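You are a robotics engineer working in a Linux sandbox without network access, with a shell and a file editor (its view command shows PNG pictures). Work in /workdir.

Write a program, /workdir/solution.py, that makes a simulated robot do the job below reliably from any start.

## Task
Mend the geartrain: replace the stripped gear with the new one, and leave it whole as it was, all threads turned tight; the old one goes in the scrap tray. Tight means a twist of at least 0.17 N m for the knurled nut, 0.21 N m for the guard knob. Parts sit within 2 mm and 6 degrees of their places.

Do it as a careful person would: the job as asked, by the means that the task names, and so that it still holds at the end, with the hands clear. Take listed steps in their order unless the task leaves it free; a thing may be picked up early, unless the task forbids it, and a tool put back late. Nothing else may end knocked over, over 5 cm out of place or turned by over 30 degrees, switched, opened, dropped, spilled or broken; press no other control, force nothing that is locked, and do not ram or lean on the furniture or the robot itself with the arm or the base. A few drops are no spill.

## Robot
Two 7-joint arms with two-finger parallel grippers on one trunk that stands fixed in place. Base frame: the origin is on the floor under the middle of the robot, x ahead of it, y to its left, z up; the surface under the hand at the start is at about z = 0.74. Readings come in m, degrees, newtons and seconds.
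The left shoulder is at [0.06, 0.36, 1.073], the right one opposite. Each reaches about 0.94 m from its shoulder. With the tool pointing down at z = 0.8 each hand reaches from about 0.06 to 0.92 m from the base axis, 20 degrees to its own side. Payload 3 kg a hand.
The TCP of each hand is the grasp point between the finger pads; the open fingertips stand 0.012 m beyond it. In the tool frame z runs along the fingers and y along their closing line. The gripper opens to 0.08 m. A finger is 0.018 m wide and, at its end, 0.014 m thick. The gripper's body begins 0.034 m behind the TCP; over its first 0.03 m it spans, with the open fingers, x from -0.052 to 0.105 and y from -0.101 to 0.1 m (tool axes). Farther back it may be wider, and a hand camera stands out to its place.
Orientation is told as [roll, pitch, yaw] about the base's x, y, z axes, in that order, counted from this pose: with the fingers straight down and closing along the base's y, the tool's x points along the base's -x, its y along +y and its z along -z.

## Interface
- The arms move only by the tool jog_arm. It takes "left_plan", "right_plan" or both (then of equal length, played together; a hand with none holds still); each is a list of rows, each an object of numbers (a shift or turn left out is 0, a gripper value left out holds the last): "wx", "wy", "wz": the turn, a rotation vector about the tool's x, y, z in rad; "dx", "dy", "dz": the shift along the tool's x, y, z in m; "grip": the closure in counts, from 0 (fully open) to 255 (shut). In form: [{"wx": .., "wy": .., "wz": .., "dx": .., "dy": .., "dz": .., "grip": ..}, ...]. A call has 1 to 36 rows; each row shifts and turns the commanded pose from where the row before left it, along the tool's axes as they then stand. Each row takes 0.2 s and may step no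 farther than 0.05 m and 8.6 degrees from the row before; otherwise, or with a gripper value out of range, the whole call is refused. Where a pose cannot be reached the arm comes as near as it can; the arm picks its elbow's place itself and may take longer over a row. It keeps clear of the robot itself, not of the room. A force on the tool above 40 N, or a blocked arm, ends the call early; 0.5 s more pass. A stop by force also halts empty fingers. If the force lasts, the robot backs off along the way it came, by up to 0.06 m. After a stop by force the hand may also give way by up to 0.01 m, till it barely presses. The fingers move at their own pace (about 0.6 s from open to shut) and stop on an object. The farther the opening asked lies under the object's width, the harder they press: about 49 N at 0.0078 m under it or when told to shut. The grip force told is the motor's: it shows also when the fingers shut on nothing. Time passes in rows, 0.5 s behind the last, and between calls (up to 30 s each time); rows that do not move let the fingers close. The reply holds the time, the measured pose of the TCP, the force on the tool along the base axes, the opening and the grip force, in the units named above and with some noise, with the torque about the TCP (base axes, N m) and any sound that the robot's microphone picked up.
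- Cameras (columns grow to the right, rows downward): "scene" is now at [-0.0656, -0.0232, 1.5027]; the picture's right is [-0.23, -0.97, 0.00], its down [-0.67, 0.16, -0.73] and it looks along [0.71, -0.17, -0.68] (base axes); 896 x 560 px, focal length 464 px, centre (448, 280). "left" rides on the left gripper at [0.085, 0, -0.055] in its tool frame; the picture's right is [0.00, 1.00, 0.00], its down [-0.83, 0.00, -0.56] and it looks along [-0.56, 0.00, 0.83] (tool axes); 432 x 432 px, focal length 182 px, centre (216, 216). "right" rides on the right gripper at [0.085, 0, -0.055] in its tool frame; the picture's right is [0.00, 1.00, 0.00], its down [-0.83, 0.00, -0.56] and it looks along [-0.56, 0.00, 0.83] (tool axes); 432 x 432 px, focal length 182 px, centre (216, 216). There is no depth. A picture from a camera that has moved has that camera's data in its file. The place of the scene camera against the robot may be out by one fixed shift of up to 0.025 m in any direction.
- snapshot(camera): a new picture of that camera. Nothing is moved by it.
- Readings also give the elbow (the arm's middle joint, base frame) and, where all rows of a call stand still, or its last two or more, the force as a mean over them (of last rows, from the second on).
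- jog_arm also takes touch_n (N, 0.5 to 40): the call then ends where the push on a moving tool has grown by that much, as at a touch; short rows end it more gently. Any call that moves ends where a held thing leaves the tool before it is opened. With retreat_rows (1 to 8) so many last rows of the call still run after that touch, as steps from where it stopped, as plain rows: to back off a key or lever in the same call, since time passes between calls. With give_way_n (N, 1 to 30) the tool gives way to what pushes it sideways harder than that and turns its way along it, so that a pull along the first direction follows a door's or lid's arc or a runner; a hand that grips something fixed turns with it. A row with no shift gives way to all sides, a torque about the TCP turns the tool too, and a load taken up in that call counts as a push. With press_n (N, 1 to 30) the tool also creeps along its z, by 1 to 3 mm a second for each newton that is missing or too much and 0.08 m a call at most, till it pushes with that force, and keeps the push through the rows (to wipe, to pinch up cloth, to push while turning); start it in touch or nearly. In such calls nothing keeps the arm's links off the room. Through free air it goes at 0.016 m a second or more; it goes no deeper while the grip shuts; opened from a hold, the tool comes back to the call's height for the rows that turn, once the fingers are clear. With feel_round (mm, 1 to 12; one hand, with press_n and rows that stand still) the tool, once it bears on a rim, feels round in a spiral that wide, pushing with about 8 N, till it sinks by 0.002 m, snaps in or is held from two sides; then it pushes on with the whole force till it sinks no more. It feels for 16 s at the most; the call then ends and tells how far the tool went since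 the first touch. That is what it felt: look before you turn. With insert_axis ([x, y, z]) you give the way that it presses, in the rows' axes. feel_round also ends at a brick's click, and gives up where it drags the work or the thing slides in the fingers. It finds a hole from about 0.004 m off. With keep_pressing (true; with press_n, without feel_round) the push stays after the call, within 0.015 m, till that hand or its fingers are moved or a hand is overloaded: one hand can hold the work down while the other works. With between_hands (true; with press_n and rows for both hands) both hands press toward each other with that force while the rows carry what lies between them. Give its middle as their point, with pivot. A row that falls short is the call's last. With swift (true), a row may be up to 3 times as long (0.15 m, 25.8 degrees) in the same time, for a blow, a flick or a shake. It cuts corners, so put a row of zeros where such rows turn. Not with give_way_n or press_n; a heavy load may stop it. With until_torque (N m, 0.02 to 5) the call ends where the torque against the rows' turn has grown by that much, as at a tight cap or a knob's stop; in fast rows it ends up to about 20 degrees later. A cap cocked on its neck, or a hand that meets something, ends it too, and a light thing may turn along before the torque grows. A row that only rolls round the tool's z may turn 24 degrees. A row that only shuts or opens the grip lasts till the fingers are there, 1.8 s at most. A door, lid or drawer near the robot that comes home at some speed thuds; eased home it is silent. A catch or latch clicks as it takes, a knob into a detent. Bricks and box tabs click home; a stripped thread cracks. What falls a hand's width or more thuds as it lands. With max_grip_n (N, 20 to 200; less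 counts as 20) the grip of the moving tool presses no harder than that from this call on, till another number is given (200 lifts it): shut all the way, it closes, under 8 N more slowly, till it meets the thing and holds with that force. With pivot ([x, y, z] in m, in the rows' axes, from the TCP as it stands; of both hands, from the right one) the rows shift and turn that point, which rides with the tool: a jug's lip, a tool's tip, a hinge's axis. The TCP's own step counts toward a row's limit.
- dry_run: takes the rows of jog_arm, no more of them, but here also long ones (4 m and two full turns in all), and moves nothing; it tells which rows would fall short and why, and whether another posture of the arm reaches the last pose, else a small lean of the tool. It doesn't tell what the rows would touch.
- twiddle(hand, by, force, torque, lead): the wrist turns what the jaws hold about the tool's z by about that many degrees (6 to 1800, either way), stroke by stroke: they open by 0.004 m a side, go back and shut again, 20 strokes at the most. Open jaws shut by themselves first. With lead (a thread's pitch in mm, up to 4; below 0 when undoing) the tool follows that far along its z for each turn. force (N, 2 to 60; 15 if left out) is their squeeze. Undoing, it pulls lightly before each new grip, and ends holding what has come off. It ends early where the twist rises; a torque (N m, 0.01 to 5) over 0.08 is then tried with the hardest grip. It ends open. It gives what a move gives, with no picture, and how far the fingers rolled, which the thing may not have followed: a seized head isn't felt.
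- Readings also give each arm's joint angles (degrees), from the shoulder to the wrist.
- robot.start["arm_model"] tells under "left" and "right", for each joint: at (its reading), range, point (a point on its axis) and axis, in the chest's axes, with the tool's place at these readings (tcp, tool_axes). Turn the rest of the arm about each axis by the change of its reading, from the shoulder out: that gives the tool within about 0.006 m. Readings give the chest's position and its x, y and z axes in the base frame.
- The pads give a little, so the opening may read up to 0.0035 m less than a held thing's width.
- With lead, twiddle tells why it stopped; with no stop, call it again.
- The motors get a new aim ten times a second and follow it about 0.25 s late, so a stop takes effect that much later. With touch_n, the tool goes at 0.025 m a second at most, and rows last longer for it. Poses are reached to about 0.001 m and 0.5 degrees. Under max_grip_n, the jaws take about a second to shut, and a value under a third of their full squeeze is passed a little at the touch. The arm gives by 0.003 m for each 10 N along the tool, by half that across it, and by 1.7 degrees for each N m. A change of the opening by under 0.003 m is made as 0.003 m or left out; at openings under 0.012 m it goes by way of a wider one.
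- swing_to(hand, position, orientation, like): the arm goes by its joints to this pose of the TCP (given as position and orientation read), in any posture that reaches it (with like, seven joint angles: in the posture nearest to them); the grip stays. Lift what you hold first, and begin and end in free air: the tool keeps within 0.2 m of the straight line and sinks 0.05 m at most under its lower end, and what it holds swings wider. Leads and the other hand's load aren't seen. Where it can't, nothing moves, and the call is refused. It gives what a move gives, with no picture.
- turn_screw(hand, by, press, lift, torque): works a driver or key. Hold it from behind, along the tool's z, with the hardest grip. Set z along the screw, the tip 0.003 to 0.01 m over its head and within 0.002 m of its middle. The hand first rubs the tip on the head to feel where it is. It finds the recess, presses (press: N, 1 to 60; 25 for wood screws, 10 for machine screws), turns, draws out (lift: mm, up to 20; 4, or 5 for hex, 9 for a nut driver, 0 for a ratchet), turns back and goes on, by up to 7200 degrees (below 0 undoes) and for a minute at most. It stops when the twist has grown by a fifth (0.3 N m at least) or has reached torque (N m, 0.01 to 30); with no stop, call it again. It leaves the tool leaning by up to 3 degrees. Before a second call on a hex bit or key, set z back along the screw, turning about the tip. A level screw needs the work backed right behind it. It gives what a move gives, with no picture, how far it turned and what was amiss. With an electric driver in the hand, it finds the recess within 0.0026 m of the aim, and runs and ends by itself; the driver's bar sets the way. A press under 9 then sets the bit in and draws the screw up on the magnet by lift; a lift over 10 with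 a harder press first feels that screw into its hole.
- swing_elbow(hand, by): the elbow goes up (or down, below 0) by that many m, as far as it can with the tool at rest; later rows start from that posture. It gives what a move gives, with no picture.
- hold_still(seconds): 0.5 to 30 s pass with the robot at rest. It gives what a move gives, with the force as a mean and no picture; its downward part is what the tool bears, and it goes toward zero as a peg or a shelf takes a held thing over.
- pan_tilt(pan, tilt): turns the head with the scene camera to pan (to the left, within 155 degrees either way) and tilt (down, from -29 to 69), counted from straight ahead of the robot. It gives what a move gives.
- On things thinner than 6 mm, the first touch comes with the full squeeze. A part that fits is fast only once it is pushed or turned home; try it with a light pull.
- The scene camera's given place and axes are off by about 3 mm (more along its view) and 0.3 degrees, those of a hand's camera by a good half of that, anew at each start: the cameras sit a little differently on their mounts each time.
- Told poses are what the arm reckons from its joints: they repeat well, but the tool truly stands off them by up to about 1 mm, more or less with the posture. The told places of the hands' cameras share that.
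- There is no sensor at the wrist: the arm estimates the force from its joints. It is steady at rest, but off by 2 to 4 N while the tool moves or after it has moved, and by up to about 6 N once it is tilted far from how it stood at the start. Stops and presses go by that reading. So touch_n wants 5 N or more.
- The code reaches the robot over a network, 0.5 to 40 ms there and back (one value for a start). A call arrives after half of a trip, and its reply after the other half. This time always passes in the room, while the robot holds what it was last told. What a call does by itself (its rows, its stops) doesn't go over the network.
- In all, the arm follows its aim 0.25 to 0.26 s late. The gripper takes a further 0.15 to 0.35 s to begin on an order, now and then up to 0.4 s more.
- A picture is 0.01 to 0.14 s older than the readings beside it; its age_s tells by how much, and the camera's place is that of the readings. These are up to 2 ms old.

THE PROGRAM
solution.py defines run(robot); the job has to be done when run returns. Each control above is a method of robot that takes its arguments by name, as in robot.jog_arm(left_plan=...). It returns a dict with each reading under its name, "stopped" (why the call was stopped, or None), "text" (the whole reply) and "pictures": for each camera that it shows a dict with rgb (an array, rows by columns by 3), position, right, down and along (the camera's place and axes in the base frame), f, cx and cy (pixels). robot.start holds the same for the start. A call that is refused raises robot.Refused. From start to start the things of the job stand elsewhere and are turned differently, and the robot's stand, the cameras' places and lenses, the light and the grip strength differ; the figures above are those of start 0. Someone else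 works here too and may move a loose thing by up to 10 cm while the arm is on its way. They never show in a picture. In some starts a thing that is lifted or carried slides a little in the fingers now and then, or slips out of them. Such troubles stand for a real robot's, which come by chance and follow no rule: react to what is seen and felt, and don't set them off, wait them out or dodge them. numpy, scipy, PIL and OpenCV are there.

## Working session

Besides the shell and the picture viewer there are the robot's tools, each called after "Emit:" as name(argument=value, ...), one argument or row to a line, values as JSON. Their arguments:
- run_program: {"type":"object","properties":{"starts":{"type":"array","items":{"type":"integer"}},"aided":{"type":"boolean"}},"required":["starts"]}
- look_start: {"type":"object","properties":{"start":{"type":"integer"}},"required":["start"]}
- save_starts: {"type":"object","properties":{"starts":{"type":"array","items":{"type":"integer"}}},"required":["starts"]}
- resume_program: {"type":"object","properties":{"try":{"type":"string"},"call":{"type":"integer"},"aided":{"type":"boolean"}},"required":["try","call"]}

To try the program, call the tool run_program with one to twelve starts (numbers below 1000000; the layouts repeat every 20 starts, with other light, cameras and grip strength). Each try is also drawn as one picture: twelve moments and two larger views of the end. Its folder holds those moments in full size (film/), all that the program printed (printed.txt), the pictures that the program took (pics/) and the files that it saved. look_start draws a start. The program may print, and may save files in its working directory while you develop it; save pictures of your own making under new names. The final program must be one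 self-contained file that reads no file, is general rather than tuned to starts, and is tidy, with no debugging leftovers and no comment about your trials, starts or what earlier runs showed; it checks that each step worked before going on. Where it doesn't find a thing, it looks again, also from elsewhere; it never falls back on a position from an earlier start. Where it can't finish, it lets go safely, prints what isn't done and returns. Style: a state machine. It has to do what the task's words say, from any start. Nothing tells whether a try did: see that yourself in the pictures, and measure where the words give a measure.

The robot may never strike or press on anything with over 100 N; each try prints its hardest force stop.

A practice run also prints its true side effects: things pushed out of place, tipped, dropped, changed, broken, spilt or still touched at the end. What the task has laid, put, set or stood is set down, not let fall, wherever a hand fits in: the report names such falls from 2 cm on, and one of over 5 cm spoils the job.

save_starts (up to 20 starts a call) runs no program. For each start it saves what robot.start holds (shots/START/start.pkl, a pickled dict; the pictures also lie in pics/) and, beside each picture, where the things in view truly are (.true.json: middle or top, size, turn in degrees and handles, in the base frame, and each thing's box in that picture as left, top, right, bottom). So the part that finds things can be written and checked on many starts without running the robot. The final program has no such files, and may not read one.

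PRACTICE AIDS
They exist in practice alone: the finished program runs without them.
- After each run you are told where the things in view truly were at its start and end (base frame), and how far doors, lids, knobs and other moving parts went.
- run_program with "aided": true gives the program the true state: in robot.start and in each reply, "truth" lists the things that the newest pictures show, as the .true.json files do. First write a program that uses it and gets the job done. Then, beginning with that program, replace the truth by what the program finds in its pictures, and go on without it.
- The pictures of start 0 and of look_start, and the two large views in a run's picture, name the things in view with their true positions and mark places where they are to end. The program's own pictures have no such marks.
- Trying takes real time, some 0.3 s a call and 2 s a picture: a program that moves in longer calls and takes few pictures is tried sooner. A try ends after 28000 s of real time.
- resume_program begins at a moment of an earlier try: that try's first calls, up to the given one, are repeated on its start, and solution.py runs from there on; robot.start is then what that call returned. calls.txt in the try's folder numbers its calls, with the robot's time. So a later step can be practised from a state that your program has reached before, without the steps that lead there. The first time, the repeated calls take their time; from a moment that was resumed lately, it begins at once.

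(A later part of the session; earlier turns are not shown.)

Emit:
run_program(
  starts=[0,1,2,5,6,7,9,10,11,13,17,19],
  aided=true,
)

```text
start 0: the program ran to its end; ended at 1021 s after 613 calls; force stops 0; side effects: none; picture: runs/012_start0/film.png
truly, at the start (base frame, m): small gear middle [0.665, -0.176, 0.771], turned -90.0 degrees; thrust collar middle [0.665, -0.176, 0.786], turned -90.0 degrees; new gear middle [0.634, -0.514, 0.751], turned -119.0 degrees; thrust collar middle [0.665, -0.222, 0.786], turned -90.0 degrees; large gear middle [0.665, -0.276, 0.771], turned -90.0 degrees; thrust collar middle [0.665, -0.276, 0.786], turned -90.0 degrees; gear guard middle [0.665, -0.23, 0.828], turned -90.0 degrees; knurled nut middle [0.665, -0.176, 0.797], turned -90.0 degrees; knurled nut middle [0.665, -0.222, 0.797], turned -90.0 degrees; knurled nut middle [0.665, -0.276, 0.797], turned -90.0 degrees; guard knob middle [0.665, -0.134, 0.829], turned -90.0 degrees; guard knob middle [0.665, -0.326, 0.829], turned -90.0 degrees; stripped gear middle [0.665, -0.222, 0.771], turned -90.0 degrees; scrap tray top [0.67, 0.03, 0.744], turned -90.0 degrees; gear leaflet middle [0.874, -0.005, 0.873], turned -95.0 degrees; scrap tray middle [0.67, 0.03, 0.754], turned -90.0 degrees
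truly, at the end (base frame, m): small gear middle [0.665, -0.176, 0.771], turned -90.0 degrees; thrust collar middle [0.665, -0.176, 0.786], turned -90.0 degrees; new gear middle [0.665, -0.222, 0.771], turned -63.0 degrees; thrust collar middle [0.665, -0.222, 0.786], turned -91.0 degrees; large gear middle [0.665, -0.276, 0.771], turned -90.0 degrees; thrust collar middle [0.665, -0.276, 0.786], turned -90.0 degrees; gear guard middle [0.666, -0.231, 0.828], turned -90.0 degrees; knurled nut middle [0.665, -0.176, 0.797], turned -90.0 degrees; knurled nut middle [0.665, -0.222, 0.797], turned -65.0 degrees; knurled nut middle [0.665, -0.276, 0.797], turned -90.0 degrees; guard knob middle [0.665, -0.134, 0.829], turned -82.0 degrees; guard knob middle [0.665, -0.326, 0.829], turned -78.0 degrees; stripped gear middle [0.67, 0.03, 0.755], turned -135.0 degrees; scrap tray top [0.67, 0.03, 0.744], turned -90.0 degrees; scrap tray middle [0.67, 0.03, 0.754], turned -90.0 degrees; fuse cover middle [0.62, 0.495, 0.776], turned -90.0 degrees
Pick the guard: it is not where it was.
Fit the right knob: it slid in the fingers.
Fit the left knob: it slid in the fingers.
Fit the left knob: it slid in the fingers.
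The geartrain is mended and the stripped gear is in the scrap tray.

start 1: the program ran to its end; ended at 988 s after 597 calls; force stops 0; side effects: none; picture: runs/012_start1/film.png
truly, at the start (base frame, m): small gear middle [0.615, 0.024, 0.771], turned -90.0 degrees; thrust collar middle [0.615, 0.024, 0.786], turned -90.0 degrees; new gear middle [0.619, -0.242, 0.751], turned -174.0 degrees; thrust collar middle [0.615, -0.022, 0.786], turned -90.0 degrees; large gear middle [0.615, -0.076, 0.771], turned -90.0 degrees; thrust collar middle [0.615, -0.076, 0.786], turned -90.0 degrees; gear guard middle [0.615, -0.03, 0.828], turned -90.0 degrees; knurled nut middle [0.615, 0.024, 0.797], turned -90.0 degrees; knurled nut middle [0.615, -0.022, 0.797], turned -90.0 degrees; knurled nut middle [0.615, -0.076, 0.797], turned -90.0 degrees; guard knob middle [0.615, 0.066, 0.829], turned -90.0 degrees; guard knob middle [0.615, -0.126, 0.829], turned -90.0 degrees; stripped gear middle [0.615, -0.022, 0.771], turned -90.0 degrees; scrap tray top [0.62, 0.23, 0.744], turned -90.0 degrees; scrap tray middle [0.62, 0.23, 0.754], turned -90.0 degrees; gear leaflet middle [0.815, 0.288, 0.873], turned -94.0 degrees
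truly, at the end (base frame, m): small gear middle [0.615, 0.024, 0.771], turned -92.0 degrees; thrust collar middle [0.615, 0.024, 0.786], turned -90.0 degrees; new gear middle [0.615, -0.022, 0.771], turned -158.0 degrees; thrust collar middle [0.615, -0.021, 0.786], turned -90.0 degrees; large gear middle [0.615, -0.077, 0.771], turned -91.0 degrees; thrust collar middle [0.615, -0.076, 0.786], turned -90.0 degrees; gear guard middle [0.614, -0.03, 0.828], turned -90.0 degrees; knurled nut middle [0.615, 0.024, 0.797], turned -90.0 degrees; knurled nut middle [0.615, -0.022, 0.797], turned -59.0 degrees; knurled nut middle [0.615, -0.076, 0.797], turned -90.0 degrees; guard knob middle [0.615, 0.066, 0.829], turned -91.0 degrees; guard knob middle [0.615, -0.126, 0.829], turned -62.0 degrees; stripped gear middle [0.614, 0.229, 0.755], turned -135.0 degrees; scrap tray top [0.62, 0.23, 0.744], turned -90.0 degrees; scrap tray middle [0.62, 0.23, 0.754], turned -90.0 degrees
Fit the new gear: it does not go down to its seat.
Fit the nut: it slipped out of the fingers.
Pick the guard: it is not where it was.
The geartrain is mended and the stripped gear is in the scrap tray.

start 2: the program ran to its end; ended at 875 s after 528 calls; force stops 0; side effects: none; picture: runs/012_start2/film.png
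truly, at the start (base frame, m): small gear middle [0.715, -0.126, 0.771], turned -90.0 degrees; thrust collar middle [0.715, -0.126, 0.786], turned -90.0 degrees; new gear middle [0.57, -0.159, 0.751], turned 38.0 degrees; thrust collar middle [0.715, -0.172, 0.786], turned -90.0 degrees; large gear middle [0.715, -0.226, 0.771], turned -90.0 degrees; thrust collar middle [0.715, -0.226, 0.786], turned -90.0 degrees; gear guard middle [0.715, -0.18, 0.828], turned -90.0 degrees; knurled nut middle [0.715, -0.126, 0.797], turned -90.0 degrees; knurled nut middle [0.715, -0.172, 0.797], turned -90.0 degrees; knurled nut middle [0.715, -0.226, 0.797], turned -90.0 degrees; guard knob middle [0.715, -0.084, 0.829], turned -90.0 degrees; guard knob middle [0.715, -0.276, 0.829], turned -90.0 degrees; stripped gear middle [0.715, -0.172, 0.771], turned -90.0 degrees; scrap tray top [0.72, 0.08, 0.744], turned -90.0 degrees; scrap tray middle [0.72, 0.08, 0.754], turned -90.0 degrees
truly, at the end (base frame, m): small gear middle [0.715, -0.126, 0.771], turned -90.0 degrees; thrust collar middle [0.715, -0.126, 0.786], turned -90.0 degrees; new gear middle [0.715, -0.172, 0.771], turned 90.0 degrees; thrust collar middle [0.715, -0.172, 0.786], turned -61.0 degrees; large gear middle [0.715, -0.226, 0.771], turned -90.0 degrees; thrust collar middle [0.715, -0.226, 0.786], turned -90.0 degrees; gear guard middle [0.714, -0.181, 0.828], turned -90.0 degrees; knurled nut middle [0.715, -0.126, 0.797], turned -90.0 degrees; knurled nut middle [0.715, -0.172, 0.797], turned -70.0 degrees; knurled nut middle [0.715, -0.226, 0.797], turned -90.0 degrees; guard knob middle [0.715, -0.084, 0.829], turned -80.0 degrees; guard knob middle [0.715, -0.276, 0.829], turned -76.0 degrees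; stripped gear middle [0.714, 0.079, 0.755], turned -135.0 degrees; scrap tray top [0.72, 0.08, 0.744], turned -90.0 degrees; scrap tray middle [0.72, 0.08, 0.754], turned -90.0 degrees; fuse cover middle [0.67, 0.545, 0.776], turned -90.0 degrees
The geartrain is mended and the stripped gear is in the scrap tray.

start 5: the program ran to its end; ended at 868 s after 578 calls; force stops 0; side effects: none; picture: runs/012_start5/film.png
truly, at the start (base frame, m): small gear middle [0.715, -0.126, 0.771], turned -90.0 degrees; thrust collar middle [0.715, -0.126, 0.786], turned -90.0 degrees; new gear middle [0.735, -0.359, 0.751], turned -161.0 degrees; large gear middle [0.715, -0.226, 0.771], turned -90.0 degrees; gear guard middle [0.715, -0.18, 0.828], turned -90.0 degrees; knurled nut middle [0.715, -0.126, 0.797], turned -90.0 degrees; knurled nut middle [0.715, -0.172, 0.797], turned -90.0 degrees; knurled nut middle [0.715, -0.226, 0.797], turned -90.0 degrees; guard knob middle [0.715, -0.084, 0.829], turned -90.0 degrees; guard knob middle [0.715, -0.276, 0.829], turned -90.0 degrees; stripped gear middle [0.715, -0.172, 0.771], turned -90.0 degrees; scrap tray top [0.72, 0.08, 0.744], turned -90.0 degrees
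truly, at the end (base frame, m): small gear middle [0.715, -0.126, 0.771], turned -90.0 degrees; thrust collar middle [0.715, -0.126, 0.786], turned -90.0 degrees; new gear middle [0.715, -0.172, 0.771], turned -62.0 degrees; thrust collar middle [0.715, -0.173, 0.786], turned -90.0 degrees; large gear middle [0.715, -0.226, 0.771], turned -90.0 degrees; thrust collar middle [0.715, -0.226, 0.786], turned -90.0 degrees; gear guard middle [0.716, -0.18, 0.829], turned -90.0 degrees; knurled nut middle [0.715, -0.126, 0.797], turned -90.0 degrees; knurled nut middle [0.715, -0.172, 0.797], turned -63.0 degrees; knurled nut middle [0.715, -0.226, 0.797], turned -90.0 degrees; guard knob middle [0.616, -0.075, 0.749], turned 153.0 degrees; guard knob middle [0.625, -0.315, 0.753], turned -20.0 degrees; stripped gear middle [0.72, 0.08, 0.755], turned -135.0 degrees; scrap tray top [0.72, 0.08, 0.744], turned -90.0 degrees; pump leaflet middle [0.966, -0.4, 0.873], turned 90.0 degrees; fuse cover middle [0.67, 0.545, 0.776], turned -90.0 degrees
Park the guard: it slipped out of the fingers.
Pick the guard: it is not where it was.
Fit the nut: it slid in the fingers.
Fit the nut: it slid in the fingers.
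Fit the nut: it slid in the fingers.
Pick the right knob: it is not where it was.
Pick the right knob: it is not where it was.
Pick the right knob: it is not where it was.
Pick the right knob: it is not where it was.
Pick the right knob: it is not where it was.
Pick the right knob: it is not where it was.
Pick the right knob: it is not where it was.
Pick the right knob: it is not where it was.
Pick the right knob: it is not where it was.
Stopped, because the trouble with the right knob does not end. Not done: fit the right knob, fit the left knob.

start 6: the program ran to its end; ended at 870 s after 523 calls; force stops 0; side effects: none; picture: runs/012_start6/film.png
truly, at the start (base frame, m): small gear middle [0.665, -0.126, 0.771], turned -90.0 degrees; thrust collar middle [0.665, -0.126, 0.786], turned -90.0 degrees; new gear middle [0.569, -0.229, 0.751], turned 17.0 degrees; thrust collar middle [0.665, -0.172, 0.786], turned -90.0 degrees; large gear middle [0.665, -0.226, 0.771], turned -90.0 degrees; thrust collar middle [0.665, -0.226, 0.786], turned -90.0 degrees; gear guard middle [0.665, -0.18, 0.828], turned -90.0 degrees; knurled nut middle [0.665, -0.126, 0.797], turned -90.0 degrees; knurled nut middle [0.665, -0.172, 0.797], turned -90.0 degrees; knurled nut middle [0.665, -0.226, 0.797], turned -90.0 degrees; guard knob middle [0.665, -0.084, 0.829], turned -90.0 degrees; guard knob middle [0.665, -0.276, 0.829], turned -90.0 degrees; stripped gear middle [0.665, -0.172, 0.771], turned -90.0 degrees; scrap tray top [0.67, 0.08, 0.744], turned -90.0 degrees; scrap tray middle [0.67, 0.08, 0.754], turned -90.0 degrees
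truly, at the end (base frame, m): small gear middle [0.665, -0.126, 0.771], turned -90.0 degrees; thrust collar middle [0.665, -0.126, 0.786], turned -90.0 degrees; new gear middle [0.665, -0.172, 0.771], turned 63.0 degrees; thrust collar middle [0.665, -0.171, 0.786], turned -88.0 degrees; large gear middle [0.665, -0.226, 0.771], turned -90.0 degrees; thrust collar middle [0.665, -0.226, 0.786], turned -90.0 degrees; gear guard middle [0.665, -0.18, 0.828], turned -90.0 degrees; knurled nut middle [0.665, -0.126, 0.797], turned -90.0 degrees; knurled nut middle [0.665, -0.172, 0.797], turned -63.0 degrees; knurled nut middle [0.665, -0.226, 0.797], turned -90.0 degrees; guard knob middle [0.665, -0.084, 0.829], turned -86.0 degrees; guard knob middle [0.665, -0.276, 0.829], turned -71.0 degrees; stripped gear middle [0.666, 0.08, 0.755], turned -135.0 degrees; scrap tray top [0.67, 0.08, 0.744], turned -90.0 degrees; scrap tray middle [0.67, 0.08, 0.754], turned -90.0 degrees; fuse cover middle [0.62, 0.545, 0.776], turned -90.0 degrees
The geartrain is mended and the stripped gear is in the scrap tray.

start 7: the program ran to its end; ended at 581 s after 347 calls; force stops 0; side effects: none; picture: runs/012_start7/film.png
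truly, at the start (base frame, m): small gear middle [0.715, -0.076, 0.771], turned -90.0 degrees; thrust collar middle [0.715, -0.076, 0.786], turned -90.0 degrees; new gear middle [0.644, -0.327, 0.751], turned -82.0 degrees; thrust collar middle [0.715, -0.122, 0.786], turned -90.0 degrees; large gear middle [0.715, -0.176, 0.771], turned -90.0 degrees; thrust collar middle [0.715, -0.176, 0.786], turned -90.0 degrees; gear guard middle [0.715, -0.13, 0.828], turned -90.0 degrees; knurled nut middle [0.715, -0.076, 0.797], turned -90.0 degrees; knurled nut middle [0.715, -0.122, 0.797], turned -90.0 degrees; knurled nut middle [0.715, -0.176, 0.797], turned -90.0 degrees; guard knob middle [0.715, -0.034, 0.829], turned -90.0 degrees; guard knob middle [0.715, -0.226, 0.829], turned -90.0 degrees; stripped gear middle [0.715, -0.122, 0.771], turned -90.0 degrees; scrap tray top [0.72, 0.13, 0.744], turned -90.0 degrees; scrap tray middle [0.72, 0.13, 0.754], turned -90.0 degrees; gear leaflet middle [0.91, 0.124, 0.873], turned -97.0 degrees
truly, at the end (base frame, m): small gear middle [0.715, -0.076, 0.771], turned -90.0 degrees; thrust collar middle [0.715, -0.076, 0.786], turned -90.0 degrees; new gear middle [0.644, -0.327, 0.751], turned -82.0 degrees; thrust collar middle [0.62, -0.169, 0.744], turned -150.0 degrees; large gear middle [0.715, -0.176, 0.771], turned -90.0 degrees; thrust collar middle [0.715, -0.176, 0.786], turned -90.0 degrees; gear guard middle [0.55, -0.129, 0.754], turned -90.0 degrees; knurled nut middle [0.715, -0.076, 0.797], turned -90.0 degrees; knurled nut middle [0.626, -0.109, 0.746], turned 160.0 degrees; knurled nut middle [0.715, -0.176, 0.797], turned -90.0 degrees; guard knob middle [0.626, -0.029, 0.749], turned 145.0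 degrees; guard knob middle [0.627, -0.239, 0.749], turned 166.0 degrees; stripped gear middle [0.714, -0.067, 0.815], turned -108.0 degrees; scrap tray top [0.72, 0.13, 0.744], turned -90.0 degrees; pump leaflet middle [0.966, -0.35, 0.873], turned 90.0 degrees
Scrap the stripped gear: it slipped out of the fingers.
Pick the stripped gear: it is not where it was.
Pick the stripped gear: it is not where it was.
Pick the stripped gear: it is not where it was.
Pick the stripped gear: it is not where it was.
Pick the stripped gear: it is not where it was.
Pick the stripped gear: it is not where it was.
Stopped, because the stripped gear is nowhere to be seen. Not done: scrap the stripped gear, fit the new gear, fit the collar, fit the nut, fit the guard, fit the right knob, fit the left knob.

start 9: the program ran to its end; ended at 1087 s after 702 calls; force stops 0; side effects: none; picture: runs/012_start9/film.png
truly, at the start (base frame, m): small gear middle [0.715, -0.076, 0.771], turned -90.0 degrees; thrust collar middle [0.715, -0.076, 0.786], turned -90.0 degrees; new gear middle [0.794, -0.277, 0.751], turned 60.0 degrees; thrust collar middle [0.715, -0.122, 0.786], turned -90.0 degrees; large gear middle [0.715, -0.176, 0.771], turned -90.0 degrees; thrust collar middle [0.715, -0.176, 0.786], turned -90.0 degrees; gear guard middle [0.715, -0.13, 0.828], turned -90.0 degrees; knurled nut middle [0.715, -0.076, 0.797], turned -90.0 degrees; knurled nut middle [0.715, -0.122, 0.797], turned -90.0 degrees; knurled nut middle [0.715, -0.176, 0.797], turned -90.0 degrees; guard knob middle [0.715, -0.034, 0.829], turned -90.0 degrees; guard knob middle [0.715, -0.226, 0.829], turned -90.0 degrees; stripped gear middle [0.715, -0.122, 0.771], turned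 -90.0 degrees; scrap tray top [0.72, 0.13, 0.744], turned -90.0 degrees; scrap tray middle [0.72, 0.13, 0.754], turned -90.0 degrees; gear leaflet middle [0.942, 0.151, 0.873], turned -90.0 degrees
truly, at the end (base frame, m): small gear middle [0.715, -0.076, 0.771], turned -90.0 degrees; thrust collar middle [0.715, -0.076, 0.786], turned -90.0 degrees; new gear middle [0.715, -0.122, 0.771], turned 117.0 degrees; thrust collar middle [0.715, -0.122, 0.786], turned -90.0 degrees; large gear middle [0.715, -0.176, 0.771], turned -90.0 degrees; thrust collar middle [0.715, -0.176, 0.786], turned -90.0 degrees; gear guard middle [0.714, -0.13, 0.828], turned -90.0 degrees; knurled nut middle [0.715, -0.076, 0.797], turned -90.0 degrees; knurled nut middle [0.715, -0.122, 0.797], turned -73.0 degrees; knurled nut middle [0.715, -0.176, 0.797], turned -90.0 degrees; guard knob middle [0.715, -0.034, 0.829], turned -81.0 degrees; guard knob middle [0.715, -0.226, 0.829], turned -75.0 degrees; stripped gear middle [0.722, 0.128, 0.755], turned -135.0 degrees; scrap tray top [0.72, 0.13, 0.744], turned -90.0 degrees; scrap tray middle [0.72, 0.13, 0.754], turned -90.0 degrees
Scrap the stripped gear: the tray does not keep still.
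Fit the nut: it slid in the fingers.
Pick the guard: it is not where it was.
Fit the right knob: it slid in the fingers.
Pick the left knob: it is not where it was.
Pick the left knob: it is not where it was.
Pick the left knob: it is not where it was.
Pick the left knob: it is not where it was.
The geartrain is mended and the stripped gear is in the scrap tray.

start 10: the program ran to its end; ended at 949 s after 551 calls; force stops 0; side effects: none; picture: runs/012_start10/film.png
truly, at the start (base frame, m): small gear middle [0.665, -0.026, 0.771], turned -90.0 degrees; new gear middle [0.682, -0.419, 0.751], turned 48.0 degrees; thrust collar middle [0.665, -0.072, 0.786], turned -90.0 degrees; large gear middle [0.665, -0.126, 0.771], turned -90.0 degrees; gear guard middle [0.665, -0.08, 0.828], turned -90.0 degrees; knurled nut middle [0.665, -0.026, 0.797], turned -90.0 degrees; knurled nut middle [0.665, -0.072, 0.797], turned -90.0 degrees; knurled nut middle [0.665, -0.126, 0.797], turned -90.0 degrees; guard knob middle [0.665, 0.016, 0.829], turned -90.0 degrees; guard knob middle [0.665, -0.176, 0.829], turned -90.0 degrees; stripped gear middle [0.665, -0.072, 0.771], turned -90.0 degrees; scrap tray top [0.632, 0.104, 0.744], turned -1.0 degrees; scrap tray middle [0.632, 0.104, 0.754], turned -1.0 degrees
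truly, at the end (base frame, m): small gear middle [0.665, -0.026, 0.771], turned -90.0 degrees; thrust collar middle [0.665, -0.026, 0.786], turned -90.0 degrees; new gear middle [0.665, -0.072, 0.771], turned 104.0 degrees; thrust collar middle [0.665, -0.072, 0.786], turned -91.0 degrees; large gear middle [0.665, -0.126, 0.771], turned -90.0 degrees; thrust collar middle [0.665, -0.126, 0.786], turned -90.0 degrees; gear guard middle [0.666, -0.08, 0.828], turned -90.0 degrees; knurled nut middle [0.665, -0.026, 0.797], turned -91.0 degrees; knurled nut middle [0.665, -0.072, 0.797], turned -54.0 degrees; knurled nut middle [0.665, -0.126, 0.797], turned -90.0 degrees; guard knob middle [0.665, 0.016, 0.829], turned -71.0 degrees; guard knob middle [0.665, -0.176, 0.829], turned -77.0 degrees; stripped gear middle [0.63, 0.105, 0.755], turned -70.0 degrees; scrap tray top [0.632, 0.104, 0.744], turned -1.0 degrees; scrap tray middle [0.632, 0.104, 0.754], turned -1.0 degrees
Fit the nut: it slid in the fingers.
The geartrain is mended and the stripped gear is in the scrap tray.

start 11: the program ran to its end; ended at 908 s after 546 calls; force stops 0; side effects: none; picture: runs/012_start11/film.png
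truly, at the start (base frame, m): small gear middle [0.665, -0.026, 0.771], turned -90.0 degrees; thrust collar middle [0.665, -0.026, 0.786], turned -90.0 degrees; new gear middle [0.746, -0.276, 0.751], turned -142.0 degrees; thrust collar middle [0.665, -0.072, 0.786], turned -90.0 degrees; large gear middle [0.665, -0.126, 0.771], turned -90.0 degrees; thrust collar middle [0.665, -0.126, 0.786], turned -90.0 degrees; gear guard middle [0.665, -0.08, 0.828], turned -90.0 degrees; knurled nut middle [0.665, -0.026, 0.797], turned -90.0 degrees; knurled nut middle [0.665, -0.072, 0.797], turned -90.0 degrees; knurled nut middle [0.665, -0.126, 0.797], turned -90.0 degrees; guard knob middle [0.665, 0.016, 0.829], turned -90.0 degrees; guard knob middle [0.665, -0.176, 0.829], turned -90.0 degrees; stripped gear middle [0.665, -0.072, 0.771], turned -90.0 degrees; scrap tray top [0.696, 0.105, 0.744], turned -172.0 degrees; scrap tray middle [0.696, 0.105, 0.754], turned -172.0 degrees; gear leaflet middle [0.948, 0.161, 0.873], turned -77.0 degrees
truly, at the end (base frame, m): small gear middle [0.665, -0.026, 0.771], turned -90.0 degrees; thrust collar middle [0.665, -0.026, 0.786], turned -90.0 degrees; new gear middle [0.665, -0.072, 0.771], turned -118.0 degrees; thrust collar middle [0.666, -0.072, 0.786], turned -90.0 degrees; large gear middle [0.665, -0.126, 0.771], turned -90.0 degrees; thrust collar middle [0.665, -0.126, 0.786], turned -90.0 degrees; gear guard middle [0.666, -0.081, 0.828], turned -90.0 degrees; knurled nut middle [0.665, -0.026, 0.797], turned -90.0 degrees; knurled nut middle [0.665, -0.072, 0.797], turned -61.0 degrees; knurled nut middle [0.665, -0.126, 0.797], turned -90.0 degrees; guard knob middle [0.665, 0.016, 0.829], turned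 -74.0 degrees; guard knob middle [0.665, -0.176, 0.829], turned -69.0 degrees; stripped gear middle [0.694, 0.104, 0.755], turned -47.0 degrees; scrap tray top [0.696, 0.105, 0.744], turned -173.0 degrees; scrap tray middle [0.696, 0.105, 0.754], turned -173.0 degrees
Fit the new gear: it slipped out of the fingers.
The geartrain is mended and the stripped gear is in the scrap tray.

start 13: the program ran to its end; ended at 953 s after 584 calls; force stops 0; side effects: none; picture: runs/012_start13/film.png
truly, at the start (base frame, m): small gear middle [0.715, 0.024, 0.771], turned -90.0 degrees; new gear middle [0.752, -0.217, 0.751], turned 116.0 degrees; thrust collar middle [0.715, -0.022, 0.786], turned -90.0 degrees; large gear middle [0.715, -0.076, 0.771], turned -90.0 degrees; thrust collar middle [0.715, -0.076, 0.786], turned -90.0 degrees; gear guard middle [0.715, -0.03, 0.828], turned -90.0 degrees; knurled nut middle [0.715, 0.024, 0.797], turned -90.0 degrees; knurled nut middle [0.715, -0.022, 0.797], turned -90.0 degrees; knurled nut middle [0.715, -0.076, 0.797], turned -90.0 degrees; guard knob middle [0.715, 0.066, 0.829], turned -90.0 degrees; guard knob middle [0.715, -0.126, 0.829], turned -90.0 degrees; stripped gear middle [0.715, -0.022, 0.771], turned -90.0 degrees; scrap tray top [0.71, 0.163, 0.744], turned 24.0 degrees; scrap tray middle [0.71, 0.163, 0.754], turned 24.0 degrees; gear leaflet middle [0.941, 0.205, 0.873], turned -85.0 degrees
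truly, at the end (base frame, m): small gear middle [0.715, 0.024, 0.771], turned -90.0 degrees; thrust collar middle [0.715, 0.024, 0.786], turned -90.0 degrees; new gear middle [0.715, -0.022, 0.771], turned -160.0 degrees; thrust collar middle [0.715, -0.022, 0.786], turned -87.0 degrees; large gear middle [0.715, -0.076, 0.771], turned -90.0 degrees; thrust collar middle [0.715, -0.076, 0.786], turned -90.0 degrees; gear guard middle [0.716, -0.03, 0.828], turned -90.0 degrees; knurled nut middle [0.715, 0.024, 0.797], turned -90.0 degrees; knurled nut middle [0.715, -0.022, 0.797], turned -59.0 degrees; knurled nut middle [0.715, -0.076, 0.797], turned -90.0 degrees; guard knob middle [0.715, 0.066, 0.829], turned -69.0 degrees; guard knob middle [0.715, -0.126, 0.829], turned -70.0 degrees; stripped gear middle [0.709, 0.161, 0.755], turned -74.0 degrees; scrap tray top [0.71, 0.163, 0.744], turned 24.0 degrees; scrap tray middle [0.71, 0.163, 0.754], turned 24.0 degrees
Fit the nut: it slid in the fingers.
Pick the right knob: it is not where it was.
The geartrain is mended and the stripped gear is in the scrap tray.

start 17: the program ran to its end; ended at 910 s after 553 calls; force stops 0; side effects: none; picture: runs/012_start17/film.png
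truly, at the start (base frame, m): small gear middle [0.715, -0.076, 0.771], turned -90.0 degrees; thrust collar middle [0.715, -0.076, 0.786], turned -90.0 degrees; new gear middle [0.757, -0.347, 0.751], turned -52.0 degrees; thrust collar middle [0.715, -0.122, 0.786], turned -90.0 degrees; large gear middle [0.715, -0.176, 0.771], turned -90.0 degrees; thrust collar middle [0.715, -0.176, 0.786], turned -90.0 degrees; gear guard middle [0.715, -0.13, 0.828], turned -90.0 degrees; knurled nut middle [0.715, -0.076, 0.797], turned -90.0 degrees; knurled nut middle [0.715, -0.122, 0.797], turned -90.0 degrees; knurled nut middle [0.715, -0.176, 0.797], turned -90.0 degrees; guard knob middle [0.715, -0.034, 0.829], turned -90.0 degrees; guard knob middle [0.715, -0.226, 0.829], turned -90.0 degrees; stripped gear middle [0.715, -0.122, 0.771], turned -90.0 degrees; scrap tray top [0.72, 0.13, 0.744], turned -90.0 degrees; scrap tray middle [0.72, 0.13, 0.754], turned -90.0 degrees; gear leaflet middle [0.914, 0.191, 0.873], turned -88.0 degrees
truly, at the end (base frame, m): small gear middle [0.715, -0.076, 0.771], turned -90.0 degrees; thrust collar middle [0.715, -0.076, 0.786], turned -90.0 degrees; new gear middle [0.715, -0.122, 0.771], turned -7.0 degrees; thrust collar middle [0.715, -0.122, 0.786], turned -91.0 degrees; large gear middle [0.715, -0.176, 0.771], turned -90.0 degrees; thrust collar middle [0.715, -0.176, 0.786], turned -90.0 degrees; gear guard middle [0.715, -0.13, 0.828], turned -90.0 degrees; knurled nut middle [0.715, -0.076, 0.797], turned -90.0 degrees; knurled nut middle [0.715, -0.122, 0.797], turned -63.0 degrees; knurled nut middle [0.715, -0.176, 0.797], turned -90.0 degrees; guard knob middle [0.715, -0.034, 0.829], turned -78.0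 degrees; guard knob middle [0.715, -0.226, 0.829], turned -68.0 degrees; stripped gear middle [0.713, 0.13, 0.755], turned -136.0 degrees; scrap tray top [0.72, 0.13, 0.744], turned -90.0 degrees; scrap tray middle [0.72, 0.13, 0.754], turned -90.0 degrees
The geartrain is mended and the stripped gear is in the scrap tray.

start 19: the program ran to its end; ended at 1054 s after 663 calls; force stops 0; side effects: none; picture: runs/012_start19/film.png
truly, at the start (base frame, m): small gear middle [0.715, -0.076, 0.771], turned -90.0 degrees; new gear middle [0.66, -0.336, 0.751], turned 41.0 degrees; thrust collar middle [0.715, -0.122, 0.786], turned -90.0 degrees; large gear middle [0.715, -0.176, 0.771], turned -90.0 degrees; thrust collar middle [0.715, -0.176, 0.786], turned -90.0 degrees; gear guard middle [0.715, -0.13, 0.828], turned -90.0 degrees; knurled nut middle [0.715, -0.076, 0.797], turned -90.0 degrees; knurled nut middle [0.715, -0.122, 0.797], turned -90.0 degrees; knurled nut middle [0.715, -0.176, 0.797], turned -90.0 degrees; guard knob middle [0.715, -0.034, 0.829], turned -90.0 degrees; guard knob middle [0.715, -0.226, 0.829], turned -90.0 degrees; stripped gear middle [0.715, -0.122, 0.771], turned -90.0 degrees; scrap tray top [0.72, 0.13, 0.744], turned -90.0 degrees; scrap tray middle [0.72, 0.13, 0.754], turned -90.0 degrees; gear leaflet middle [0.97, 0.093, 0.873], turned -87.0 degrees
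truly, at the end (base frame, m): small gear middle [0.715, -0.076, 0.771], turned -90.0 degrees; thrust collar middle [0.715, -0.076, 0.786], turned -90.0 degrees; new gear middle [0.715, -0.122, 0.771], turned 90.0 degrees; thrust collar middle [0.715, -0.122, 0.786], turned -92.0 degrees; large gear middle [0.715, -0.176, 0.771], turned -90.0 degrees; thrust collar middle [0.715, -0.176, 0.786], turned -90.0 degrees; gear guard middle [0.716, -0.129, 0.828], turned -90.0 degrees; knurled nut middle [0.715, -0.076, 0.797], turned -90.0 degrees; knurled nut middle [0.715, -0.122, 0.797], turned -63.0 degrees; knurled nut middle [0.715, -0.176, 0.797], turned -90.0 degrees; guard knob middle [0.715, -0.034, 0.829], turned -79.0 degrees; guard knob middle [0.715, -0.226, 0.829], turned -65.0 degrees; stripped gear middle [0.719, 0.128, 0.755], turned -137.0 degrees; scrap tray top [0.72, 0.13, 0.744], turned -90.0 degrees; scrap tray middle [0.72, 0.13, 0.754], turned -90.0 degrees
Scrap the stripped gear: the tray does not keep still.
Scrap the stripped gear: the tray does not keep still.
Scrap the stripped gear: the tray does not keep still.
Fit the left knob: it slid in the fingers.
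The geartrain is mended and the stripped gear is in the scrap tray.
```

```bash
cd /workdir && for s in 0 1 5 7 9 10 11 13 19; do echo "=== $s"; grep -n -E "seen_in_hand|== STATE (fit|park|scrap|recover|search)" runs/012_start$s/log.txt | cut -c1-90 | awk -F: '{printf "%s | ", $2} END {print ""}' | sed 's/== STATE //g; s/   > seen_in_hand//g' | cut -c1-1500; done
```

```text
=== 0
87 PIC 14 seen_in_hand-lift_off-unscrew t 156.1 |  [-0.0011, 0.0] | park right knob | 134 PIC 16 seen_in_hand-lift_off-unscrew t 250.0 |  [-0.0035, 0.0] | park left knob | 148 PIC 18 seen_in_hand-lift_off-pick t 274.9 |  [-0.0011, 0.0] | park guard | 207 PIC 24 seen_in_hand-lift_off-unscrew t 383.6 |  [-0.0025, 0.0] | park nut | 221 PIC 26 seen_in_hand-lift_off-pick t 406.8 |  None | park collar | 235 PIC 28 seen_in_hand-lift_off-pick t 430.1 |  [0.0013, 0.0] | scrap stripped gear | 260 PIC 34 seen_in_hand-lift_off-pick t 469.4 |  [0.0008, 0.0] | fit new gear | 265 PIC 35 seen_in_hand-check_hold-fit t 477.2 |  [-0.0007, 0.0] | 269 PIC 36 seen_in_hand-check_hold-fit t 488.6 |  None | 282 PIC 39 seen_in_hand-lift_off-pick t 503.7 |  [-0.0006, 0.0] | fit collar | 287 PIC 40 seen_in_hand-check_hold-fit t 510.1 |  [-0.001, 0.0] | 291 PIC 41 seen_in_hand-check_hold-fit t 519.7 |  None | 304 PIC 44 seen_in_hand-lift_off-pick t 533.9 |  [0.0008, 0.0] | fit nut | 309 PIC 45 seen_in_hand-check_hold-fit t 541.8 |  [-0.0011, 0.0] | recover guard | search guard | 388 PIC 51 seen_in_hand-lift_off-pick t 667.9 |  [0.0001, -0.0002] | fit guard | 393 PIC 52 seen_in_hand-check_hold-fit t 674.1 |  [0.0006, -0.0003] | 397 PIC 53 seen_in_hand-check_hold-fit t 678.3 |  [-0.0008, -0.0001] | 410 PIC 56 seen_in_hand-lift_off-pick t 694.2 |  [0.0007, 0.0] | fit right knob | 415 PIC 57 seen_in_hand-check_hold-fit t 702.3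 |  [-0.0018, 0.0] | recover right knob | park right knob | 434 PIC 61 seen_in_hand
=== 1
87 PIC 14 seen_in_hand-lift_off-unscrew t 156.4 |  [0.0004, 0.0] | park right knob | 133 PIC 16 seen_in_hand-lift_off-unscrew t 250.4 |  [0.0019, 0.0] | park left knob | 147 PIC 18 seen_in_hand-lift_off-pick t 276.2 |  [-0.0019, -0.0] | park guard | 206 PIC 24 seen_in_hand-lift_off-unscrew t 385.9 |  [0.0009, 0.0] | park nut | 220 PIC 26 seen_in_hand-lift_off-pick t 409.0 |  None | park collar | 234 PIC 28 seen_in_hand-lift_off-pick t 432.2 |  [-0.0007, 0.0] | scrap stripped gear | 259 PIC 34 seen_in_hand-lift_off-pick t 471.5 |  [0.0003, 0.0] | fit new gear | 264 PIC 35 seen_in_hand-check_hold-fit t 478.6 |  None | recover new gear | park new gear | 296 PIC 40 seen_in_hand-lift_off-pick t 531.2 |  [-0.0002, 0.0] | fit new gear | 301 PIC 41 seen_in_hand-check_hold-fit t 537.5 |  [-0.0016, 0.0] | 305 PIC 42 seen_in_hand-check_hold-fit t 543.0 |  None | 318 PIC 45 seen_in_hand-lift_off-pick t 558.4 |  [0.0002, 0.0] | fit collar | 323 PIC 46 seen_in_hand-check_hold-fit t 565.0 |  [0.0006, 0.0] | 327 PIC 47 seen_in_hand-check_hold-fit t 569.5 |  None | 340 PIC 50 seen_in_hand-lift_off-pick t 582.9 |  [-0.0009, 0.0] | fit nut | recover nut | search nut | 359 PIC 54 seen_in_hand-lift_off-pick t 603.7 |  [-0.0008, 0.0] | fit nut | 364 PIC 55 seen_in_hand-check_hold-fit t 612.0 |  [0.0006, 0.0] | recover guard | search guard | 440 PIC 61 seen_in_hand-lift_off-pick t 735.1 |  [0.0003, 0.0] | fit guard | 445 PIC 62 seen_in_hand-check_hold-fit t 741.5 |  [0.0007, -0.0001] | 449 PIC 63 s
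=== 5
86 PIC 14 seen_in_hand-lift_off-unscrew t 156.2 |  [-0.002, 0.0] | park right knob | 133 PIC 16 seen_in_hand-lift_off-unscrew t 247.4 |  [-0.0021, 0.0] | park left knob | 147 PIC 18 seen_in_hand-lift_off-pick t 272.0 |  [0.0011, -0.0002] | park guard | recover guard | search guard | recover guard | search guard | 176 PIC 24 seen_in_hand-lift_off-pick t 311.1 |  [-0.0006, -0.0003] | park guard | 235 PIC 30 seen_in_hand-lift_off-unscrew t 414.7 |  [-0.0011, 0.0] | park nut | 249 PIC 32 seen_in_hand-lift_off-pick t 437.4 |  None | park collar | 263 PIC 34 seen_in_hand-lift_off-pick t 458.9 |  [0.0004, 0.0] | scrap stripped gear | 288 PIC 40 seen_in_hand-lift_off-pick t 496.3 |  [-0.0001, 0.0] | fit new gear | 293 PIC 41 seen_in_hand-check_hold-fit t 503.3 |  [-0.0006, 0.0] | 297 PIC 42 seen_in_hand-check_hold-fit t 508.8 |  None | 310 PIC 45 seen_in_hand-lift_off-pick t 522.7 |  [0.0002, 0.0] | fit collar | 315 PIC 46 seen_in_hand-check_hold-fit t 528.3 |  [-0.0015, 0.0] | 319 PIC 47 seen_in_hand-check_hold-fit t 532.8 |  None | 332 PIC 50 seen_in_hand-lift_off-pick t 546.6 |  [0.0007, 0.0] | fit nut | 337 PIC 51 seen_in_hand-check_hold-fit t 554.4 |  [-0.002, 0.0] | recover nut | park nut | 356 PIC 55 seen_in_hand-lift_off-pick t 579.7 |  [0.0001, 0.0] | fit nut | 361 PIC 56 seen_in_hand-check_hold-fit t 587.5 |  [-0.0034, 0.0] | recover nut | park nut | 380 PIC 60 seen_in_hand-lift_off-pick t 612.1 |  [0.0005, 0.0] | fit nut | 385 PIC 61 seen_in_hand-check_hold-fit t 619.9 |  
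=== 7
87 PIC 14 seen_in_hand-lift_off-unscrew t 157.4 |  [-0.0006, 0.0] | park right knob | 134 PIC 16 seen_in_hand-lift_off-unscrew t 250.8 |  [-0.0001, 0.0] | park left knob | 148 PIC 18 seen_in_hand-lift_off-pick t 276.4 |  [-0.0013, -0.0002] | park guard | 207 PIC 24 seen_in_hand-lift_off-unscrew t 382.6 |  [0.0003, 0.0] | park nut | 221 PIC 26 seen_in_hand-lift_off-pick t 405.4 |  None | park collar | 235 PIC 28 seen_in_hand-lift_off-pick t 427.4 |  [0.0008, 0.0] | scrap stripped gear | recover stripped gear | search stripped gear | recover stripped gear | search stripped gear | recover stripped gear | search stripped gear | recover stripped gear | search stripped gear | recover stripped gear | search stripped gear | recover stripped gear | search stripped gear | recover stripped gear | search stripped gear | 
=== 9
87 PIC 14 seen_in_hand-lift_off-unscrew t 154.4 |  [0.0008, 0.0] | park right knob | 135 PIC 16 seen_in_hand-lift_off-unscrew t 250.9 |  [-0.0008, 0.0] | park left knob | 149 PIC 18 seen_in_hand-lift_off-pick t 276.2 |  [-0.0015, 0.0001] | park guard | 207 PIC 24 seen_in_hand-lift_off-unscrew t 382.2 |  [0.0005, 0.0] | park nut | 221 PIC 26 seen_in_hand-lift_off-pick t 405.2 |  None | park collar | 235 PIC 28 seen_in_hand-lift_off-pick t 428.6 |  [0.0, 0.0] | scrap stripped gear | recover stripped gear | park stripped gear | 273 PIC 38 seen_in_hand-lift_off-pick t 477.3 |  [-0.0001, 0.0] | scrap stripped gear | 307 PIC 47 seen_in_hand-lift_off-pick t 522.3 |  [0.0016, 0.0] | fit new gear | 312 PIC 48 seen_in_hand-check_hold-fit t 528.6 |  [0.002, 0.0] | 316 PIC 49 seen_in_hand-check_hold-fit t 534.3 |  None | 329 PIC 52 seen_in_hand-lift_off-pick t 549.7 |  [0.0002, 0.0] | fit collar | 334 PIC 53 seen_in_hand-check_hold-fit t 556.4 |  [0.0004, 0.0] | 338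 PIC 54 seen_in_hand-check_hold-fit t 560.9 |  None | 351 PIC 57 seen_in_hand-lift_off-pick t 574.7 |  [0.0003, 0.0] | fit nut | 356 PIC 58 seen_in_hand-check_hold-fit t 582.5 |  [0.0025, 0.0] | recover nut | park nut | 375 PIC 62 seen_in_hand-lift_off-pick t 608.4 |  [0.0012, 0.0] | fit nut | 380 PIC 63 seen_in_hand-check_hold-fit t 616.3 |  [0.0024, 0.0] | recover guard | search guard | 471 PIC 69 seen_in_hand-lift_off-pick t 752.2 |  [0.0001, -0.0] | fit guard | 476 PIC 70 seen_in_hand-check_hold-fit t 758.1 |  [0.0007, -0.
=== 10
85 PIC 14 seen_in_hand-lift_off-unscrew t 151.7 |  [-0.0009, 0.0] | park right knob | 131 PIC 16 seen_in_hand-lift_off-unscrew t 246.4 |  [-0.0021, 0.0] | park left knob | 145 PIC 18 seen_in_hand-lift_off-pick t 271.9 |  [-0.0009, -0.0] | park guard | 204 PIC 24 seen_in_hand-lift_off-unscrew t 379.1 |  [-0.0009, 0.0] | park nut | 218 PIC 26 seen_in_hand-lift_off-pick t 401.9 |  None | park collar | 232 PIC 28 seen_in_hand-lift_off-pick t 425.6 |  [0.0001, 0.0] | scrap stripped gear | 257 PIC 34 seen_in_hand-lift_off-pick t 463.7 |  [0.0011, 0.0] | fit new gear | 262 PIC 35 seen_in_hand-check_hold-fit t 472.3 |  [0.0006, 0.0] | 266 PIC 36 seen_in_hand-check_hold-fit t 482.3 |  None | 279 PIC 39 seen_in_hand-lift_off-pick t 497.7 |  [0.0007, 0.0] | fit collar | 284 PIC 40 seen_in_hand-check_hold-fit t 504.3 |  [0.0015, 0.0] | 288 PIC 41 seen_in_hand-check_hold-fit t 509.9 |  None | 301 PIC 44 seen_in_hand-lift_off-pick t 523.8 |  [-0.0005, 0.0] | fit nut | 306 PIC 45 seen_in_hand-check_hold-fit t 531.8 |  [-0.0026, 0.0] | recover nut | park nut | 325 PIC 49 seen_in_hand-lift_off-pick t 557.6 |  [-0.0002, 0.0] | fit nut | 330 PIC 50 seen_in_hand-check_hold-fit t 565.5 |  [-0.0019, 0.0] | 397 PIC 54 seen_in_hand-lift_off-pick t 687.5 |  [-0.0002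, -0.0001] | fit guard | 402 PIC 55 seen_in_hand-check_hold-fit t 693.6 |  [0.0002, 0.0] | 406 PIC 56 seen_in_hand-check_hold-fit t 714.1 |  [-0.001, 0.0] | 419 PIC 59 seen_in_hand-lift_off-pick t 729.1 |  [0.0005, 0.0] | fit right knob | 
=== 11
87 PIC 14 seen_in_hand-lift_off-unscrew t 157.6 |  [0.0001, 0.0] | park right knob | 134 PIC 16 seen_in_hand-lift_off-unscrew t 251.0 |  [-0.0012, 0.0] | park left knob | 148 PIC 18 seen_in_hand-lift_off-pick t 276.3 |  [-0.0, -0.0002] | park guard | 207 PIC 24 seen_in_hand-lift_off-unscrew t 383.0 |  [0.0018, 0.0] | park nut | 221 PIC 26 seen_in_hand-lift_off-pick t 406.1 |  None | park collar | 235 PIC 28 seen_in_hand-lift_off-pick t 429.4 |  [0.0007, 0.0] | scrap stripped gear | 260 PIC 34 seen_in_hand-lift_off-pick t 467.5 |  [-0.0005, 0.0] | fit new gear | recover new gear | search new gear | 279 PIC 38 seen_in_hand-lift_off-pick t 488.8 |  [0.001, 0.0] | fit new gear | 284 PIC 39 seen_in_hand-check_hold-fit t 495.7 |  [0.0008, 0.0] | 288 PIC 40 seen_in_hand-check_hold-fit t 501.6 |  None | 301 PIC 43 seen_in_hand-lift_off-pick t 517.0 |  [0.0006, 0.0] | fit collar | 306 PIC 44 seen_in_hand-check_hold-fit t 523.3 |  [0.0001, 0.0] | 310 PIC 45 seen_in_hand-check_hold-fit t 528.1 |  None | 323 PIC 48 seen_in_hand-lift_off-pick t 541.8 |  [-0.0003, 0.0] | fit nut | 328 PIC 49 seen_in_hand-check_hold-fit t 549.9 |  [-0.0018, 0.0] | 392 PIC 53 seen_in_hand-lift_off-pick t 654.7 |  [0.0001, -0.0001] | fit guard | 397 PIC 54 seen_in_hand-check_hold-fit t 661.1 |  [0.0, -0.0] | 401 PIC 55 seen_in_hand-check_hold-fit t 665.6 |  [-0.001, 0.0] | 414 PIC 58 seen_in_hand-lift_off-pick t 681.6 |  [0.0006, 0.0] | fit right knob | 419 PIC 59 seen_in_hand-check_hold-fit t 689.9 |  [0.000
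=== 13
87 PIC 14 seen_in_hand-lift_off-unscrew t 154.8 |  [-0.0014, 0.0] | park right knob | 134 PIC 16 seen_in_hand-lift_off-unscrew t 248.9 |  [-0.0016, 0.0] | park left knob | 148 PIC 18 seen_in_hand-lift_off-pick t 274.4 |  [-0.0008, 0.0003] | park guard | 207 PIC 24 seen_in_hand-lift_off-unscrew t 382.8 |  [-0.0001, 0.0] | park nut | 221 PIC 26 seen_in_hand-lift_off-pick t 406.1 |  None | park collar | 235 PIC 28 seen_in_hand-lift_off-pick t 429.3 |  [0.0015, 0.0] | scrap stripped gear | 260 PIC 34 seen_in_hand-lift_off-pick t 466.3 |  [0.0, 0.0] | fit new gear | 265 PIC 35 seen_in_hand-check_hold-fit t 473.3 |  [-0.0007, 0.0] | 269 PIC 36 seen_in_hand-check_hold-fit t 480.4 |  None | 282 PIC 39 seen_in_hand-lift_off-pick t 495.3 |  [0.0007, 0.0] | fit collar | 287 PIC 40 seen_in_hand-check_hold-fit t 501.5 |  [0.0009, 0.0] | 291 PIC 41 seen_in_hand-check_hold-fit t 506.0 |  None | 304 PIC 44 seen_in_hand-lift_off-pick t 519.6 |  [0.0022, 0.0] | fit nut | 309 PIC 45 seen_in_hand-check_hold-fit t 527.6 |  [0.0001, 0.0] | recover nut | park nut | 328 PIC 49 seen_in_hand-lift_off-pick t 553.6 |  [0.0025, 0.0] | fit nut | 333 PIC 50 seen_in_hand-check_hold-fit t 561.5 |  [0.0007, 0.0] | 413 PIC 54 seen_in_hand-lift_off-pick t 688.4 |  [0.0001, 0.0001] | fit guard | 418 PIC 55 seen_in_hand-check_hold-fit t 694.3 |  [0.0005, 0.0002] | 422 PIC 56 seen_in_hand-check_hold-fit t 698.6 |  [-0.0012, 0.0002] | recover right knob | search right knob | 448 PIC 62 seen_in_hand-lift_off-pick t 
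=== 19
87 PIC 14 seen_in_hand-lift_off-unscrew t 156.2 |  [-0.0014, 0.0] | park right knob | 134 PIC 16 seen_in_hand-lift_off-unscrew t 249.8 |  [-0.0017, 0.0] | park left knob | 148 PIC 18 seen_in_hand-lift_off-pick t 275.2 |  [-0.0015, 0.0002] | park guard | 206 PIC 24 seen_in_hand-lift_off-unscrew t 381.1 |  [-0.0007, 0.0] | park nut | 220 PIC 26 seen_in_hand-lift_off-pick t 403.7 |  None | park collar | 234 PIC 28 seen_in_hand-lift_off-pick t 426.8 |  [-0.0008, 0.0] | scrap stripped gear | recover stripped gear | park stripped gear | 272 PIC 38 seen_in_hand-lift_off-pick t 476.7 |  [-0.0002, 0.0] | scrap stripped gear | recover stripped gear | park stripped gear | 310 PIC 48 seen_in_hand-lift_off-pick t 523.0 |  [0.0003, 0.0] | scrap stripped gear | recover stripped gear | park stripped gear | 348 PIC 58 seen_in_hand-lift_off-pick t 569.7 |  [0.0014, 0.0] | scrap stripped gear | 373 PIC 64 seen_in_hand-lift_off-pick t 605.4 |  [-0.0007, 0.0] | fit new gear | 378 PIC 65 seen_in_hand-check_hold-fit t 612.2 |  [-0.0012, 0.0] | 382 PIC 66 seen_in_hand-check_hold-fit t 617.9 |  None | 395 PIC 69 seen_in_hand-lift_off-pick t 633.4 |  [-0.0003, 0.0] | fit collar | 400 PIC 70 seen_in_hand-check_hold-fit t 639.9 |  [-0.0, 0.0] | 404 PIC 71 seen_in_hand-check_hold-fit t 644.5 |  None | 417 PIC 74 seen_in_hand-lift_off-pick t 657.9 |  [0.0001, 0.0] | fit nut | 422 PIC 75 seen_in_hand-check_hold-fit t 665.7 |  [-0.0012, 0.0] | 485 PIC 79 seen_in_hand-lift_off-pick t 769.1 |  [-0.0008, 0.0] 
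```

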